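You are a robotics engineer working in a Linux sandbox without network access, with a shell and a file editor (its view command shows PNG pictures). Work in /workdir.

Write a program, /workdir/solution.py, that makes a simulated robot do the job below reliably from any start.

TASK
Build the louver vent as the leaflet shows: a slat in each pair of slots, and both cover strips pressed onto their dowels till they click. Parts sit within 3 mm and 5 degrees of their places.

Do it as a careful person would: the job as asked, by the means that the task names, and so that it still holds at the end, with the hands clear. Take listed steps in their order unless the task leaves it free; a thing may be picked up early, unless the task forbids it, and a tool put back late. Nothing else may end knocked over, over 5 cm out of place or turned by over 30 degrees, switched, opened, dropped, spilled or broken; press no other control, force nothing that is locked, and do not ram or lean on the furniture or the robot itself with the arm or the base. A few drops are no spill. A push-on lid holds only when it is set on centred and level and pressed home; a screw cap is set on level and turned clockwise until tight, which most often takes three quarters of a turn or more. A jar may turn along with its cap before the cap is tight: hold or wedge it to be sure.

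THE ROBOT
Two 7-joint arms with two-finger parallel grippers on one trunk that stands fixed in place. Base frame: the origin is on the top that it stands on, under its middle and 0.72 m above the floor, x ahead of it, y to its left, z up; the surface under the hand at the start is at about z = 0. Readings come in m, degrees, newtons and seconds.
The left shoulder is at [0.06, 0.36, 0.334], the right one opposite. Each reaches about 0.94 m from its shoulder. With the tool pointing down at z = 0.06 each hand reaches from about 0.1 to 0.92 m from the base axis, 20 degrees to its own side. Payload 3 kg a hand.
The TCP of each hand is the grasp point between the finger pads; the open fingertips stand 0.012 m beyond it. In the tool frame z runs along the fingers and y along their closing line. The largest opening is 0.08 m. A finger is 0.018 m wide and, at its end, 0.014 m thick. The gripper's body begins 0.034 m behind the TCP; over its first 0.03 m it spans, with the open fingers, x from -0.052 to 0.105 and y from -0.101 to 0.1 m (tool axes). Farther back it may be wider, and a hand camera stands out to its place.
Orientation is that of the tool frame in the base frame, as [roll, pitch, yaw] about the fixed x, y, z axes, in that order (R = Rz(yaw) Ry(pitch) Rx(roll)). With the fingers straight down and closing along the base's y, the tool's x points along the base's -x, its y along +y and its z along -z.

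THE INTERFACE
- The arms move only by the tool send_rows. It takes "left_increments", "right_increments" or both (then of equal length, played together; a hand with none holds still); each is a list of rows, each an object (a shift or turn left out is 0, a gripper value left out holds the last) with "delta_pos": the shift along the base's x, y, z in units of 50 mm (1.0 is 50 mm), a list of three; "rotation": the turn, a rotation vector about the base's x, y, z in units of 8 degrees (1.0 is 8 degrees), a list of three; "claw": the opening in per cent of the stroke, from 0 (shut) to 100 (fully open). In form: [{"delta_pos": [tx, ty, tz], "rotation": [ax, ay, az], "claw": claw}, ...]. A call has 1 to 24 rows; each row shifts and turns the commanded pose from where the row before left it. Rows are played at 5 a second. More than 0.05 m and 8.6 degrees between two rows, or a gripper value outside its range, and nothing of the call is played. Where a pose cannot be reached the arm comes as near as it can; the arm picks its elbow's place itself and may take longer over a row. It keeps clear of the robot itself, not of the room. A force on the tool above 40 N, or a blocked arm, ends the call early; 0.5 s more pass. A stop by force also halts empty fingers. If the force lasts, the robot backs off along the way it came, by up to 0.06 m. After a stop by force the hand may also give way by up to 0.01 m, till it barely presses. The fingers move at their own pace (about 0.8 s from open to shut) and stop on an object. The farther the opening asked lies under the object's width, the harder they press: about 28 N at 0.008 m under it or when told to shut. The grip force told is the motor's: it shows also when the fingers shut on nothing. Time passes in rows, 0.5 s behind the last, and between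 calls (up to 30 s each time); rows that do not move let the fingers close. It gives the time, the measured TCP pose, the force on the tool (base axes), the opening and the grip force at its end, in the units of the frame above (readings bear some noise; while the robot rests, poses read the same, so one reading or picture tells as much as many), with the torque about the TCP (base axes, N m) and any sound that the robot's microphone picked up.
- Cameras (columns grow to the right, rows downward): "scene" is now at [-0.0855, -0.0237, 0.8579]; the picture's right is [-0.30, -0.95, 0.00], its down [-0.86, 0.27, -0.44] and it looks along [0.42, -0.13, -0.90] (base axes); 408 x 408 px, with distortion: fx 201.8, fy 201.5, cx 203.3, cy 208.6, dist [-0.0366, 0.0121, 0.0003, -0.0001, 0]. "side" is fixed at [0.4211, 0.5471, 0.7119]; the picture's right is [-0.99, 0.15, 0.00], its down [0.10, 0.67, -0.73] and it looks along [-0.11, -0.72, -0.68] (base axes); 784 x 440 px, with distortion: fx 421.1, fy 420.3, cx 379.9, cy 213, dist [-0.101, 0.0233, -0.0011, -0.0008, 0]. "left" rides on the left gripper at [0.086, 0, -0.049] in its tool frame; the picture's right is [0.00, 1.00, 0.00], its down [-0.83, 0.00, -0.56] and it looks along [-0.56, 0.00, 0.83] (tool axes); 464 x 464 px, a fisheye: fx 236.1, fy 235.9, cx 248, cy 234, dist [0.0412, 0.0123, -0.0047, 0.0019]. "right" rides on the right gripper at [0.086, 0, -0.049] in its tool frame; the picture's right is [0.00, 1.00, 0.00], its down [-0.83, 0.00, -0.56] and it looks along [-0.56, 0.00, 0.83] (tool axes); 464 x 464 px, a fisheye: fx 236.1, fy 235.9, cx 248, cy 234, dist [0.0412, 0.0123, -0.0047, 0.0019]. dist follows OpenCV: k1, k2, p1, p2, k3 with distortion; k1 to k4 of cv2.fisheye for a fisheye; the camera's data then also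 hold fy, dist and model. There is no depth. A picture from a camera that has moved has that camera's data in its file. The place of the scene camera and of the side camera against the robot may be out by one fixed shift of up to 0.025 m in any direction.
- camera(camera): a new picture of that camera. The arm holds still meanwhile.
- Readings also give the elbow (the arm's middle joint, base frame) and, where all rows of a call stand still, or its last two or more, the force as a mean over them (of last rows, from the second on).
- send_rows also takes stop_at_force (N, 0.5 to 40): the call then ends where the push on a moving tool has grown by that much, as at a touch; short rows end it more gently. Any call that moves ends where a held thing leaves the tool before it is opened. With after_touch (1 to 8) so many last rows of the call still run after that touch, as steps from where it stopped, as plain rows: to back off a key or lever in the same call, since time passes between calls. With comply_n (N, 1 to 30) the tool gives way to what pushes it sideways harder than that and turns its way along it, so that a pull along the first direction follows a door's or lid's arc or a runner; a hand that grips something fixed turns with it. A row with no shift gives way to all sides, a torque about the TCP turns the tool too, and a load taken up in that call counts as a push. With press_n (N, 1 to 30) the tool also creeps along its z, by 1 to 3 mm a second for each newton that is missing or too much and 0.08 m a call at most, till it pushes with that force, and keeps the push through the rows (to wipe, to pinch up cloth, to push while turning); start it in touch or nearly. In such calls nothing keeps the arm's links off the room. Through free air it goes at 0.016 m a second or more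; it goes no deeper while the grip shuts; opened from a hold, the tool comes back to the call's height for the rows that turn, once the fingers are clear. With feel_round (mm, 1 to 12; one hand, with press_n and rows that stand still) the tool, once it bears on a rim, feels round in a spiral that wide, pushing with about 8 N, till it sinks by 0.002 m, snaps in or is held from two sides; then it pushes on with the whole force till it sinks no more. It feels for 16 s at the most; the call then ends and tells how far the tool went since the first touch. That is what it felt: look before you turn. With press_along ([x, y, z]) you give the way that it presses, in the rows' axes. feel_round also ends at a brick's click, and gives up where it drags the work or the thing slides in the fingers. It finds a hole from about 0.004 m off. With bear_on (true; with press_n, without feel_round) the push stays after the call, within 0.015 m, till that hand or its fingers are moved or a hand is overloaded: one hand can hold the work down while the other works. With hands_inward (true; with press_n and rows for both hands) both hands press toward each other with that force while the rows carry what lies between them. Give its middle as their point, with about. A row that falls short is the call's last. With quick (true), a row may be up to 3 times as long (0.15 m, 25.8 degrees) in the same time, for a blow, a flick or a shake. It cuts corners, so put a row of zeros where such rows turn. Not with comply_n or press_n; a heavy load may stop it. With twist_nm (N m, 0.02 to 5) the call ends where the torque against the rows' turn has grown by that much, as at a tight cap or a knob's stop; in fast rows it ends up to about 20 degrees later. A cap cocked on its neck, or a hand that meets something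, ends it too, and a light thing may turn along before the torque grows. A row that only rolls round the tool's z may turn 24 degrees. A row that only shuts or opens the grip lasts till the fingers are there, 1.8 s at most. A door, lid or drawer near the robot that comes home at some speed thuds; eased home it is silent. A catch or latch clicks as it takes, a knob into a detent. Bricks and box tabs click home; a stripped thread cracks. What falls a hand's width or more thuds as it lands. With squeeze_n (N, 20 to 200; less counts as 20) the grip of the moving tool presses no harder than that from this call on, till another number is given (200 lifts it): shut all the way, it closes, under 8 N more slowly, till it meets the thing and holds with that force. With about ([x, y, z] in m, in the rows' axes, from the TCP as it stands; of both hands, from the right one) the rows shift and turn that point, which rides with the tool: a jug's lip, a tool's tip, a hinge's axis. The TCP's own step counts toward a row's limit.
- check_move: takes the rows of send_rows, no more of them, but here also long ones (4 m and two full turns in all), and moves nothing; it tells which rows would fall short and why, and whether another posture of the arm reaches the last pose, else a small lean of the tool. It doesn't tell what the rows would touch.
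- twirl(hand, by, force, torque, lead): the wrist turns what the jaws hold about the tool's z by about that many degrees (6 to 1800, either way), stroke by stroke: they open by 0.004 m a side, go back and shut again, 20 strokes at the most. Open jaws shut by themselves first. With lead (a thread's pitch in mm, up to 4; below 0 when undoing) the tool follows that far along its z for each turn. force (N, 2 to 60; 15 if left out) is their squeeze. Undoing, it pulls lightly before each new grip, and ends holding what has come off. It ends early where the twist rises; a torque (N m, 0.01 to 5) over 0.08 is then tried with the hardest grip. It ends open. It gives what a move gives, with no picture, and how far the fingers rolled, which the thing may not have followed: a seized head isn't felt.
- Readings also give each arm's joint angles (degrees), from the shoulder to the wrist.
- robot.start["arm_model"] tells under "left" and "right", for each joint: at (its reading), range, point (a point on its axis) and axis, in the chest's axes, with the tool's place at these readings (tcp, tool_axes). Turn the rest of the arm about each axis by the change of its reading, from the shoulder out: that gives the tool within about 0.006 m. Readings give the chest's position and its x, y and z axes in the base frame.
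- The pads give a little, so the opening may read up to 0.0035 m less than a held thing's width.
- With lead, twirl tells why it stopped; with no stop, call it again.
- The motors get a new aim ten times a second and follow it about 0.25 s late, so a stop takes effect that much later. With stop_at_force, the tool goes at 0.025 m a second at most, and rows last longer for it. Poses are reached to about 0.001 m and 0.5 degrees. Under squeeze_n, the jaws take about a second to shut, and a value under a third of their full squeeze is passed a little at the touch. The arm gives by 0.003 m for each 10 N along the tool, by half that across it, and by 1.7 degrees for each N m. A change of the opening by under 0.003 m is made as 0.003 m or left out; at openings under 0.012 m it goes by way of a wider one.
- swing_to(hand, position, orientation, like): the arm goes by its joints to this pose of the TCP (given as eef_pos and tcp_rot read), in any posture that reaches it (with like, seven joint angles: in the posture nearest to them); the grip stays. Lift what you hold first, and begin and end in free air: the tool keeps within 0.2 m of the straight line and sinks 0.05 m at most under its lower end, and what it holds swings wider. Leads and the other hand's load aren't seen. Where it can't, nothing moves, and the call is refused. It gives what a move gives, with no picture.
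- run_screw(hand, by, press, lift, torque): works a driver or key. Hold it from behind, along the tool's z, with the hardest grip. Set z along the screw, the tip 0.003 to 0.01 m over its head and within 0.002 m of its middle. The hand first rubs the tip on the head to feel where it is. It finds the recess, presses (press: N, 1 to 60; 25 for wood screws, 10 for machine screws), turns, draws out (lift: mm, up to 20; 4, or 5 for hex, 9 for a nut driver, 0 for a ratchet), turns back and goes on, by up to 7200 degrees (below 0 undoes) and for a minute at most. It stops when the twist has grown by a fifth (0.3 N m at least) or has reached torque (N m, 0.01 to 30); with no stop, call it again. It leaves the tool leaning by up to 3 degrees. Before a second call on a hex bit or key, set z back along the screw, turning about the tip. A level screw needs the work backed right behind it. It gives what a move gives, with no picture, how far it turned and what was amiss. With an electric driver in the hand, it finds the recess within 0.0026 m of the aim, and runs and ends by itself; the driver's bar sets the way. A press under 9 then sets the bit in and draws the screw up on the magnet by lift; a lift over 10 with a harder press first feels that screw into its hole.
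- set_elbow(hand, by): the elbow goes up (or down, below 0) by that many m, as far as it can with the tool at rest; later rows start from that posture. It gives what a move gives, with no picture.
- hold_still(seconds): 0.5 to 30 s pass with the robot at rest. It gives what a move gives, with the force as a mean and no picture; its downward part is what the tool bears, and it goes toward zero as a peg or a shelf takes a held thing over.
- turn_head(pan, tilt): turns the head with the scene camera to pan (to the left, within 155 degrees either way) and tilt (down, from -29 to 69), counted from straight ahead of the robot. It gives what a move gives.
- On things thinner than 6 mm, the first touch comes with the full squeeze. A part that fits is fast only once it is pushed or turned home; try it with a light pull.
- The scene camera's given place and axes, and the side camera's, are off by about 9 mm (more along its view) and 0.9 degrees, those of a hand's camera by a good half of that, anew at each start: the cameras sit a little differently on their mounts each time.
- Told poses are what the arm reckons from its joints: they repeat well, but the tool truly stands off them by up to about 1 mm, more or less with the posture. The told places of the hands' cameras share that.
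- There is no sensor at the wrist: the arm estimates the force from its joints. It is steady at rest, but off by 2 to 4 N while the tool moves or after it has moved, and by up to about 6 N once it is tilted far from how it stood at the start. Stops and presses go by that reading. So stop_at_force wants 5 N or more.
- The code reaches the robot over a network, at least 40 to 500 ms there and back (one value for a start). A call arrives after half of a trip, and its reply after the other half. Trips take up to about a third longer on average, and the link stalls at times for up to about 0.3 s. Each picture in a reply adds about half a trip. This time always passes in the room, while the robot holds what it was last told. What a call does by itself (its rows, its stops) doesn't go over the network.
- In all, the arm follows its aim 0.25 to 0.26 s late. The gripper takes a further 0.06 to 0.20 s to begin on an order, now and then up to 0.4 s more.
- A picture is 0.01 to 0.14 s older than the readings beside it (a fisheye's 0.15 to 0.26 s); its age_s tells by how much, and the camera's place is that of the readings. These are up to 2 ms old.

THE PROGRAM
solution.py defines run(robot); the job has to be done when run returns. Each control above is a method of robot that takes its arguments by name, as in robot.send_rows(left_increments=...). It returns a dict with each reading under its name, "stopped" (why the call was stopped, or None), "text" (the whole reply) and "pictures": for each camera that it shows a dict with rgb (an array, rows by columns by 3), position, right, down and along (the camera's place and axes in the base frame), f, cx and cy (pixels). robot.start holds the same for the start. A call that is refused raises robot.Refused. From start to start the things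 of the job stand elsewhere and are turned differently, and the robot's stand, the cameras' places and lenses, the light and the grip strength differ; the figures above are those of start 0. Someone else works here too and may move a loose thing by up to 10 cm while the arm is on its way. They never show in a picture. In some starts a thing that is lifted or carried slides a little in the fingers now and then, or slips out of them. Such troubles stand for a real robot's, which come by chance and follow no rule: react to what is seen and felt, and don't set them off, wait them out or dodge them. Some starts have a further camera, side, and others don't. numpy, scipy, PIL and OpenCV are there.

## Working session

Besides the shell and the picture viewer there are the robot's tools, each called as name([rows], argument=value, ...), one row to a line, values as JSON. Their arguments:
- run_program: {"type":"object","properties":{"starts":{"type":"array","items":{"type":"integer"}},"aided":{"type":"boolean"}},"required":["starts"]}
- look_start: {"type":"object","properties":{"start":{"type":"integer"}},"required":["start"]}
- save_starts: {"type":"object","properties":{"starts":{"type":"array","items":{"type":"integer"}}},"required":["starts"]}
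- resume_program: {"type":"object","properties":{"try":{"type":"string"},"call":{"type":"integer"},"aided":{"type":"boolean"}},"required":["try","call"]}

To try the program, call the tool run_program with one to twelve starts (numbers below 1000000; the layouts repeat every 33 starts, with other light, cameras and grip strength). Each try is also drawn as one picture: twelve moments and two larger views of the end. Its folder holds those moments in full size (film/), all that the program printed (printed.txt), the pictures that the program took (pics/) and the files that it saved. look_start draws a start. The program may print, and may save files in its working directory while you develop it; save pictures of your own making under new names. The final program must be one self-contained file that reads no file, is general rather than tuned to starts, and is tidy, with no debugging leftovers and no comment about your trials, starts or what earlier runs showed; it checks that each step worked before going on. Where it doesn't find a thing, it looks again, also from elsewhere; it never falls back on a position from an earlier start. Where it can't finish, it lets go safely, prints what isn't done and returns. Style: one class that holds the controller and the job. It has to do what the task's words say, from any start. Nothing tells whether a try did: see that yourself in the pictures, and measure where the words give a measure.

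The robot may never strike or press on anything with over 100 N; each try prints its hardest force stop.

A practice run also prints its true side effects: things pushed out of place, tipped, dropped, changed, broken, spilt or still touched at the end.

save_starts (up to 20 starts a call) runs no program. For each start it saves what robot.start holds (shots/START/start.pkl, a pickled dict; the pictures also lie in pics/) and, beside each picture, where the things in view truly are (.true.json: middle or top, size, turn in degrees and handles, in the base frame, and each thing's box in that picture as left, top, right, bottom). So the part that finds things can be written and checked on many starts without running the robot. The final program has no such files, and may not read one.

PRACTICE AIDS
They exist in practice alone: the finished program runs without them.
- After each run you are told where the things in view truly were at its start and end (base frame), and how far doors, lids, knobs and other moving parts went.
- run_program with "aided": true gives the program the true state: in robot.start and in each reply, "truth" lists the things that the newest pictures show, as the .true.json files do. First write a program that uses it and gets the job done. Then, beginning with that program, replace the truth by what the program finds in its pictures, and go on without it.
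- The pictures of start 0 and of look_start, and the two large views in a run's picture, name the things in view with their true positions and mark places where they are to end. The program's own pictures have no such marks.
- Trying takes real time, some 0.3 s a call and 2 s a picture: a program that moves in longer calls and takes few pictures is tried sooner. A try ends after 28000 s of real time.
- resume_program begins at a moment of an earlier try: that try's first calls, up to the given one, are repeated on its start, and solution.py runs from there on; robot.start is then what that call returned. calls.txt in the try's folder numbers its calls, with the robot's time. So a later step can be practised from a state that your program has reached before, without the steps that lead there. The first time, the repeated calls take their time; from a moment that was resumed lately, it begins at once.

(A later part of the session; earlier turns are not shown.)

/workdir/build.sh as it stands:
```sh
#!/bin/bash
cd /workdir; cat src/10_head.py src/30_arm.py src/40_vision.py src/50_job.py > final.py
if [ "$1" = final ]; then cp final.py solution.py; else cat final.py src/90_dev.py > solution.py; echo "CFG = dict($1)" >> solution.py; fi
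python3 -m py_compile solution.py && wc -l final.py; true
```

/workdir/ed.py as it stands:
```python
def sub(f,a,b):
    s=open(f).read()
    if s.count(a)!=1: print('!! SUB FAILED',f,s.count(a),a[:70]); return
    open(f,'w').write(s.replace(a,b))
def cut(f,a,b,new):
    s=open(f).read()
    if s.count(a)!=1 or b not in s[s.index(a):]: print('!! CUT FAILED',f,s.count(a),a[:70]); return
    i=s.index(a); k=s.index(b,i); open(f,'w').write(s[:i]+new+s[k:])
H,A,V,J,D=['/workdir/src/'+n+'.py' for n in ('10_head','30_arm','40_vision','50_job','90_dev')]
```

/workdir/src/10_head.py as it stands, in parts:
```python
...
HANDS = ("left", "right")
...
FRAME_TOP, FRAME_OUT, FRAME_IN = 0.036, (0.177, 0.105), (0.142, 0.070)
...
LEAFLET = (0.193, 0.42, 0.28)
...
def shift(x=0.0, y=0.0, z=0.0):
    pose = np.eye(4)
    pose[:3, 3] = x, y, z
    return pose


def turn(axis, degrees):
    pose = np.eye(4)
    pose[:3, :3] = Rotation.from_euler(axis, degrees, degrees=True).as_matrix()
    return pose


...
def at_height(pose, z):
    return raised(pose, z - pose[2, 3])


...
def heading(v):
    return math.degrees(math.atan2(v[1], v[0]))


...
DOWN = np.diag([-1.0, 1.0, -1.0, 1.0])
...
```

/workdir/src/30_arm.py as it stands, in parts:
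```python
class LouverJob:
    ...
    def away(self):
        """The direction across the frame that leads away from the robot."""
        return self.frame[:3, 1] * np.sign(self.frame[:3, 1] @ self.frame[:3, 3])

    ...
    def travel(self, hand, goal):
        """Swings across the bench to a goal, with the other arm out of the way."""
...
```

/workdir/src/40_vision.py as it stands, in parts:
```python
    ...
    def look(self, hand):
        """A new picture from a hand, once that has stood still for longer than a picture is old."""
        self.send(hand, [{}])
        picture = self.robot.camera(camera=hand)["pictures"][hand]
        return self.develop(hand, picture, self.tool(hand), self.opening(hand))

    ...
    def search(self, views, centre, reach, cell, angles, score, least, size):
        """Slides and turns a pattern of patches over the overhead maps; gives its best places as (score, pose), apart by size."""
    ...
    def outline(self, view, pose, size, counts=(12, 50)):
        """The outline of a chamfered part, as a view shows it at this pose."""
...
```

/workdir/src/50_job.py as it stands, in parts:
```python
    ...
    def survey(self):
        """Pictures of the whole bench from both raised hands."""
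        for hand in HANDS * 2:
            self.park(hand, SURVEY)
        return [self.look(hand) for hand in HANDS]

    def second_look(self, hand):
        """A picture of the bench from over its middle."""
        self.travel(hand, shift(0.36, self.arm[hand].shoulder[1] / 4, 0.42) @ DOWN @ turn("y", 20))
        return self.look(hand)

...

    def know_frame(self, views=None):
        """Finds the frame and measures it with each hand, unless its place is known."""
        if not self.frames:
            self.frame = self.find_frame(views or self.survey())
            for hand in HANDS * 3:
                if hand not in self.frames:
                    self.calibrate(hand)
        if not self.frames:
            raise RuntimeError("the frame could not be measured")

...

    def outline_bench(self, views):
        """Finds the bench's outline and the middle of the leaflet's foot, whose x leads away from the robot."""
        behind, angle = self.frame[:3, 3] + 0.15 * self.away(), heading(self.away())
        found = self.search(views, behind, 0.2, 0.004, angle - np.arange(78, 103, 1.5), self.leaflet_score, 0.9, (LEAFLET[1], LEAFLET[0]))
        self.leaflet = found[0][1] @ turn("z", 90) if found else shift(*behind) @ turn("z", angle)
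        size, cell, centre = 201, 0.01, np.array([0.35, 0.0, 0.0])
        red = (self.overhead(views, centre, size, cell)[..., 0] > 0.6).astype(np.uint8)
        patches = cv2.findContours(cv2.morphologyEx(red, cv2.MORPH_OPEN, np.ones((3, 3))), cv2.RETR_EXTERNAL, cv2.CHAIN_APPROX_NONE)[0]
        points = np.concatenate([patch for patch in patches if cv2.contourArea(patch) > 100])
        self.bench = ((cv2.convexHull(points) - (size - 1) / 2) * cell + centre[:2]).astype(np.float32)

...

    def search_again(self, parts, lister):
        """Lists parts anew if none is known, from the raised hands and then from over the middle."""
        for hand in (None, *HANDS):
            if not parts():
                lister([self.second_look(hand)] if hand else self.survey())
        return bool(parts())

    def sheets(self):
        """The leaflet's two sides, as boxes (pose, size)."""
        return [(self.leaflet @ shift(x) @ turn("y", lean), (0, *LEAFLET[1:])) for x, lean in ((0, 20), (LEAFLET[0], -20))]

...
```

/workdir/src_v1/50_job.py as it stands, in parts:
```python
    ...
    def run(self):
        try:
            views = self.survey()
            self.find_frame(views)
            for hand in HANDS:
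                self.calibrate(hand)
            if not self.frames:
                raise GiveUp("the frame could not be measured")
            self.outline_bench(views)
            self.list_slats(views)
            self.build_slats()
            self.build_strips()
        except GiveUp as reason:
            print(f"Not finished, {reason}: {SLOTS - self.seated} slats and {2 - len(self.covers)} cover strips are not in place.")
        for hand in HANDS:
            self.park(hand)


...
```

```bash
cd /workdir && cat > e62.py <<'E'
from ed import *
cut(J,'    def second_look(self','    def know_frame','''    def looks(self, views=None):
        """Ever other pictures of the bench for a search: from both raised hands, then from over its middle."""
        yield views or self.survey()
        for hand in HANDS:
            self.travel(hand, shift(0.36, self.arm[hand].shoulder[1] / 4, 0.42) @ DOWN @ turn("y", 20))
            yield [self.look(hand)]

    def find_frame(self, first_views):
        for views in self.looks(first_views):
            for _, place in self.search(views, (0.35, 0, 0.025), 0.5, 0.005, range(0, 180, 4), self.frame_score, 0.45, (0.3, 0.2)):
                return at_height(place, 0)
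        raise RuntimeError("the frame was not found")

''')
sub(J,'self.find_frame(views or self.survey())','self.find_frame(views)')
sub(J,'Ever other pictures','One set of pictures after another')
sub(J,'One set of pictures after another of the bench for a search:','Pictures of the bench for one search after another:')
cut(J,'    def outline_bench(self','        size, cell, centre = 201','''    def find_leaflet(self, first_views):
        """The middle of the leaflet's foot, with x leading away from the robot; if unseen, all behind the frame is avoided."""
        behind = shift(*self.frame[:3, 3]) @ turn("z", heading(self.away())) @ shift(FRAME_OUT[1] + 0.04)
        angles, size = heading(self.away()) - np.arange(78, 103, 1.5), (LEAFLET[1], LEAFLET[0])
        for views in self.looks(first_views):
            for _, place in self.search(views, behind[:3, 3], 0.2, 0.004, angles, self.leaflet_score, 0.9, size):
                return place @ turn("z", 90)
        return behind

    def outline_bench(self, views):
        """Finds the leaflet and the bench's outline."""
        self.leaflet = self.find_leaflet(views)
''')
cut(J,'    def search_again(self','    def sheets','''    def search_again(self, parts, lister):
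        """Lists parts anew if none is known, looking from one place after another; tells whether any is known then."""
        for views in () if parts() else self.looks():
            lister(views)
            if parts():
                break
        return bool(parts())

''')
E
python3 e62.py; ./build.sh final; awk 'length>128{print FILENAME":"FNR": "$0}' src/10_head.py src/30_arm.py src/40_vision.py src/50_job.py
```

```text
1385 final.py
src/10_head.py:110:            for cost, x, pitch in ((0, 0, 0), (0.25, 0.01, 6), (0.5, 0.015, 12), (0.7, 0.02, 18), (1.2, 0.025, 24), (0.9, 0, -10))],
src/40_vision.py:11:         """Maps of how red (like the bench), brown (like a slat) and light a picture is, and of what the hand leaves in sight."""
src/40_vision.py:68:         """Slides and turns a pattern of patches over the overhead maps; gives its best places as (score, pose), apart by size."""
src/40_vision.py:100:         return inside.red - np.max([side.red + 1 - side.seen for side in sides], axis=0) - np.mean([side.red for side in sides], axis=0)
src/40_vision.py:105:         foot = [patch(third, 0.02, along, 0.012).light - patch(third, 0.008, along, -0.008).light for along in (-third, 0, third)]
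src/40_vision.py:106:         ends = [patch(0.02, 0.02, s * (end - 0.015), 0.012).light - patch(0.02, 0.02, s * (end + 0.018), 0.012).light for s in (-1, 1)]
src/40_vision.py:142:             return np.minimum(np.abs(inner.light - outer.light) + np.abs(inner.brown - outer.brown) + outer.red - inner.red, 0.6)
src/40_vision.py:236:             return self.project(view, carry(pose @ nudge((values * scale)[:6]), points), self.camera(view) @ nudge((values * scale)[6:]))
src/40_vision.py:241:                 points, along, inward = edges[self.sample(view.clear, pixels(view, edges[:, 0], change)[None])[0] > 0].transpose(1, 0, 2)
src/40_vision.py:248:                 slopes = np.stack([((pixels(view, points, change + 0.01 * unit) - at) * normals).sum(axis=1) * 100 for unit in np.eye(12)], axis=1)
src/40_vision.py:265:         face = np.array(list(itertools.product(np.linspace(-0.47, 0.47, 9) * size[0], np.array([-0.38, 0, 0.38]) * size[1], [0])))
src/50_job.py:19:             for _, place in self.search(views, (0.35, 0, 0.025), 0.5, 0.005, range(0, 180, 4), self.frame_score, 0.45, (0.3, 0.2)):
src/50_job.py:37:         for x, y, z, yaw, roll in ((0, 0, 0.24, 0, 0), (0, 0.05, 0.14, -40, 0), (0, -0.05, 0.14, 40, 0), (0, 0.07, 0.125, 0, -25)):
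src/50_job.py:38:             pose = ahead @ shift(x, side * y, z) @ turn("z", side * yaw + self.chance.uniform(-5, 5)) @ turn("x", side * roll) @ DOWN @ turn("y", 10)
src/50_job.py:42:         found = views and self.search(views[:1], carry(self.frame, (0, 0, 0.025)), 0.05, 0.002, angles, self.frame_score, 0.3, (0.3, 0.2))
src/50_job.py:44:             fit = max((self.align(views, mount, at_height(found[0][1], 0) @ turn("z", flip)) for flip in (0, 180)), key=lambda f: f.met)
src/50_job.py:55:         fit = max((self.fit(views[:1], edges, PALE, start, (0.004, 0.004, 0.004, 0.7, 0.7, 1)) for start in starts), key=lambda f: f.met)
src/50_job.py:77:         patches = cv2.findContours(cv2.morphologyEx(red, cv2.MORPH_OPEN, np.ones((3, 3))), cv2.RETR_EXTERNAL, cv2.CHAIN_APPROX_NONE)[0]
src/50_job.py:99:             for _, place in self.search(views + close, centre, 0.15, 0.0015, range(0, 180, 3), self.slat_score, least, (0.13, 0.025)):
src/50_job.py:123:         boxes = self.sheets() + [(top @ shift(x, y, -DOWEL[2]), DOWEL) for x in (-DOWEL_X, DOWEL_X) for y in (-DOWEL_Y, DOWEL_Y)]
src/50_job.py:129:         boxes += [(at_height(groove, z), (0.1, width, z)) for groove in self.grooves for width, z in ((0.04, 0.012), (0.018, 0.024))]
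src/50_job.py:130:         return boxes + [(slat, SLAT) for slat in self.slats + self.slats_in()] + [(strip, STRIP) for strip in self.strips + self.covers]
src/50_job.py:135:         points = np.concatenate([block(pose, size) for pose, size in [(shift(*part[:2, 3]), (0.3, 0.3, 0)), *boxes] if pose is not part])
src/50_job.py:162:                     effort += sum(2 * (distance < 0.006 and rotation < 5) + 0.4 * (distance < 0.08) for distance, rotation in misses)
src/50_job.py:164:                                                 hand=hand, part=part, size=size, grip=grip, grasp=grasp, place=place, groove=None)
src/50_job.py:226:             fit = max((measure(view.tool @ turn("y", pitch) @ grip @ shift(x, 0, z)) for pitch, x, z in slides), key=lambda f: f.met)
src/50_job.py:365:                 found = self.search([view], (*centre[:2], z), 0.17, 0.002, range(0, 180, 3), score, 0.1, (0.85 * size[0], 0.008))
src/50_job.py:368:                 found = self.search(views[:1], (*centre[:2], z), 0.12, 0.0015, range(0, 180, 3), self.slat_score, 0.42, (0.13, 0.012))
src/50_job.py:487:         return frame @ shift(HOME_X - slot * SLOT_PITCH, 0, HOME_Z) @ turn("y", 45) @ turn("z", 90) @ DOWN @ shift(z=-SLAT[2] / 2)
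src/50_job.py:516:             poses, doubt = [place @ turn("x", 180) @ shift(x) for x in (0, -0.007, 0.007)], (0.002, 0.001, 0.0002, 0.05, 0.05, 1)
src/50_job.py:517:             fit = max((self.fit([view], self.outline(view, pose, SLAT), WOOD, pose, doubt) for pose in poses), key=lambda f: f.met)
src/50_job.py:550:         """Sets the held slat's edge into the mouths, easing an end that catches, and lets it slide home; tells whether it did."""
src/50_job.py:597:             push = rigid([tilted[:3, 0] * (1, 1, 0), tilted[:3, 1] * (1, 1, 0), (0, 0, -1)], (*top[:2, 3], FRAME_TOP + FINGERTIP))
src/50_job.py:636:         """Takes a strip from the bench; gives the plan for it, or None. Failing, it lists them anew or looks round, by turns."""
```

```bash
cd /workdir && awk 'length>120' final.py | wc -l; awk 'length>120 && length<=128{print FILENAME":"FNR": "$0}' src/10_head.py src/30_arm.py src/40_vision.py src/50_job.py | sed 's/: \+/: /' | cut -c5-; which black ruff autopep8 yapf pyflakes pycodestyle 2>/dev/null
```

```text
78
10_head.py:112: turn("y", -pitch) @ shift(side * x, 0, 0.007 - 0.00032 * abs(roll)) @ turn("x", roll) @ shift(z=-FLAT[2] / 2))
30_arm.py:78: room, wanted = np.minimum(joints - limits[:, 0], limits[:, 1] - joints), np.array([30, 20, 30, 14, 40, 30, 35])
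30_arm.py:83: worst = max(worst, np.max((wanted - room) / (0.85 * wanted)), stretched, wrist_straight, round_trunk, near_other)
30_arm.py:199: """Takes a held part straight to a goal; it turns about its own middle, the way round that the wrist can follow."""
30_arm.py:207: return self.move(hand, *(stepped(stepped(start, t * move, t * tilt), 0, (0, 0, t * yaw)) @ inv(grip) for t in shares))
40_vision.py:18: corners = list(itertools.product((-0.01, 0.01), side * (opening / 2 + np.array([near, far])), (top, bottom)))
40_vision.py:82: red, brown, light, seen = (mean[row:row + inner, column:column + inner] for mean in means(length, width))
40_vision.py:98: sides = [patch(0.32, 0.028, across=s * 0.098) for s in (-1, 1)] + [patch(0.028, 0.18, along=s * 0.168) for s in (-1, 1)]
40_vision.py:137: return np.minimum(brown, 0.8) * (np.min(ridge, axis=0) + np.mean(ridge, axis=0) + np.clip(tips, -1, 1).mean(axis=0))
40_vision.py:246: normals *= np.sign(((pixels(view, points + 1e-4 * inward, change) - at) * normals).sum(axis=1, keepdims=True))
40_vision.py:264: """How well each of many like poses of a lying part agrees with the views: steps all round it, plain wood within."""
40_vision.py:269: seen = self.sample(view.clear, self.project(view, carry(poses[0], edges[:, 0]))[None]).reshape(-1, 4).all(axis=1)
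40_vision.py:272: steps = np.minimum(self.contrast(view, poses, edges, reach), 0.6).reshape(len(poses), -1, 4).mean(axis=2)[:, seen]
40_vision.py:285: steps = self.chance.normal(size=(250, 6)) * spread * (0.006, 0.004, 0.01, 0.3, 0.015 / size[0], 0.005 / size[0])
50_job.py:54: starts = [shift(*(0.004 * self.away() - depth * sight / sight[2])) @ place for depth in np.arange(-0.02, 0.031, 0.005)]
50_job.py:59: fit = self.fit(views, edges, PALE, level, (doubt, doubt, 0.0001, 0.02, 0.02, 100 * doubt), (doubt, 170 * doubt))
50_job.py:64: """The middle of the leaflet's foot, with x leading away from the robot; if unseen, all behind the frame is avoided."""
50_job.py:84: return not on_frame and self.in_sight(pose) and cv2.pointPolygonTest(self.bench, tuple(pose[:2, 3]), True) > 0.02
50_job.py:93: stands = self.search(views, (0.35, 0, 0.035), 0.7, 0.008, range(0, 180, 15), self.stand_score, 0.15, (0.14, 0.14))
50_job.py:105: found = self.search(views, (0.3, 0, STRIP[2]), 0.7, 0.004, range(0, 180, 2), self.strip_score, 0.7, (0.3, 0.024))
50_job.py:118: return [(self.leaflet @ shift(x) @ turn("y", lean), (0, *LEAFLET[1:])) for x, lean in ((0, 20), (LEAFLET[0], -20))]
50_job.py:178: """Goes over the planned part, measures it if a way to do so is given, and takes it; tells whether it is held."""
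50_job.py:201: out = shift(*0.035 * (self.frame[:3, 0] + self.frame[:3, 2])) if self.dips(size, plan.part) else shift(z=0.02)
50_job.py:216: for doubt in ((0.002, 0.0005, 0.003, 0.3, 0.7 + 50 * abs(grip[0, 3]), 0.4), (0.001, 0.0003, 0.002, 0.2, 0.7, 0.2)):
50_job.py:217: edges, channel = (self.strip_edges(), LIGHT) if size == STRIP else (self.near_outline(view, pose, size), BROWN)
50_job.py:246: """Shows the held part at stage(grip) until a picture confirms how it sits in the fingers; gives that picture."""
50_job.py:258: self.move(plan.hand, stage(plan.grip) @ shift(0, *self.chance.uniform(-0.003, 0, 2)) @ inv(plan.grip), step=0.01)
50_job.py:272: rest = min(places, key=lambda place: self.strain(hand, place @ tool) + apart(place @ tool, self.aim[hand])[1] / 150)
50_job.py:328: return any(self.coincide(FLAT, self.as_flat(slat), pose, (0.04, 0.013, 0.011)) for slat in self.slats + self.slats_in())
50_job.py:371: seeds += [self.as_flat(berth) for berth in self.berths() if size == FLAT and apart(berth, expected)[0] < 0.22]
50_job.py:382: for _, place in self.search(self.survey(), (0.35, 0, 0.02), 0.7, 0.005, range(0, 180, 5), score, 0.05, (0.1, 0.1)):
50_job.py:390: """Draws a part that the fingers cannot get round into the open, under the shut fingertips; gives its new pose."""
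50_job.py:393: points, robot = points[points[:, 2] > 0.003], np.array([(0, 0), *(arm.shoulder[:2] for arm in self.arm.values())])
50_job.py:398: return nearness + sum((near < (size[0] / 2 + 0.003, size[1] / 2 + 0.02)).all(axis=1).sum() for near in local)
50_job.py:413: """Picks a lying part up by a plan, or drags it if there is none or that has failed twice; tells whether it is held."""
50_job.py:441: """Passes a slat that is held by its edges to the other hand, which takes it by its faces; gives the new plan."""
50_job.py:456: _, place = min(self.slat_places(grip), key=lambda item: item[0] + self.strain(taker, item[1] @ inv(grip)))
50_job.py:523: """Takes a slat from a stand; gives the plan for it, or None. Failing, it lists them anew or looks round, by turns."""
50_job.py:524: plan = self.search_again(lambda: self.slats, self.list_slats) and self.choose(self.slats, SLAT, self.slat_places)
50_job.py:566: self.move(hand, *(shift(*way * aside) @ self.aim[hand] for way in (0.001, 0.002, 0.002, 0.002, 0.0005, 0.0005)))
50_job.py:599: if self.strain(hand, push) < math.inf and self.move(hand, raised(push, 0.04), shift(*-0.014 * top[:3, 2]) @ push):
50_job.py:627: fit = self.fit([view], self.strip_edges(), LIGHT, place @ turn("x", 180), (0.004, 0.002, 0.0005, 0.1, 0.1, 1))
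50_job.py:659: """Lowers the held strip over both dowels, feeling for them if need be, and lets it go; gives its seat, or None."""
50_job.py:730: print(f"Not finished, {reason}: {len(self.empty)} slats and {2 - len(self.covers)} cover strips are not in place.")
```

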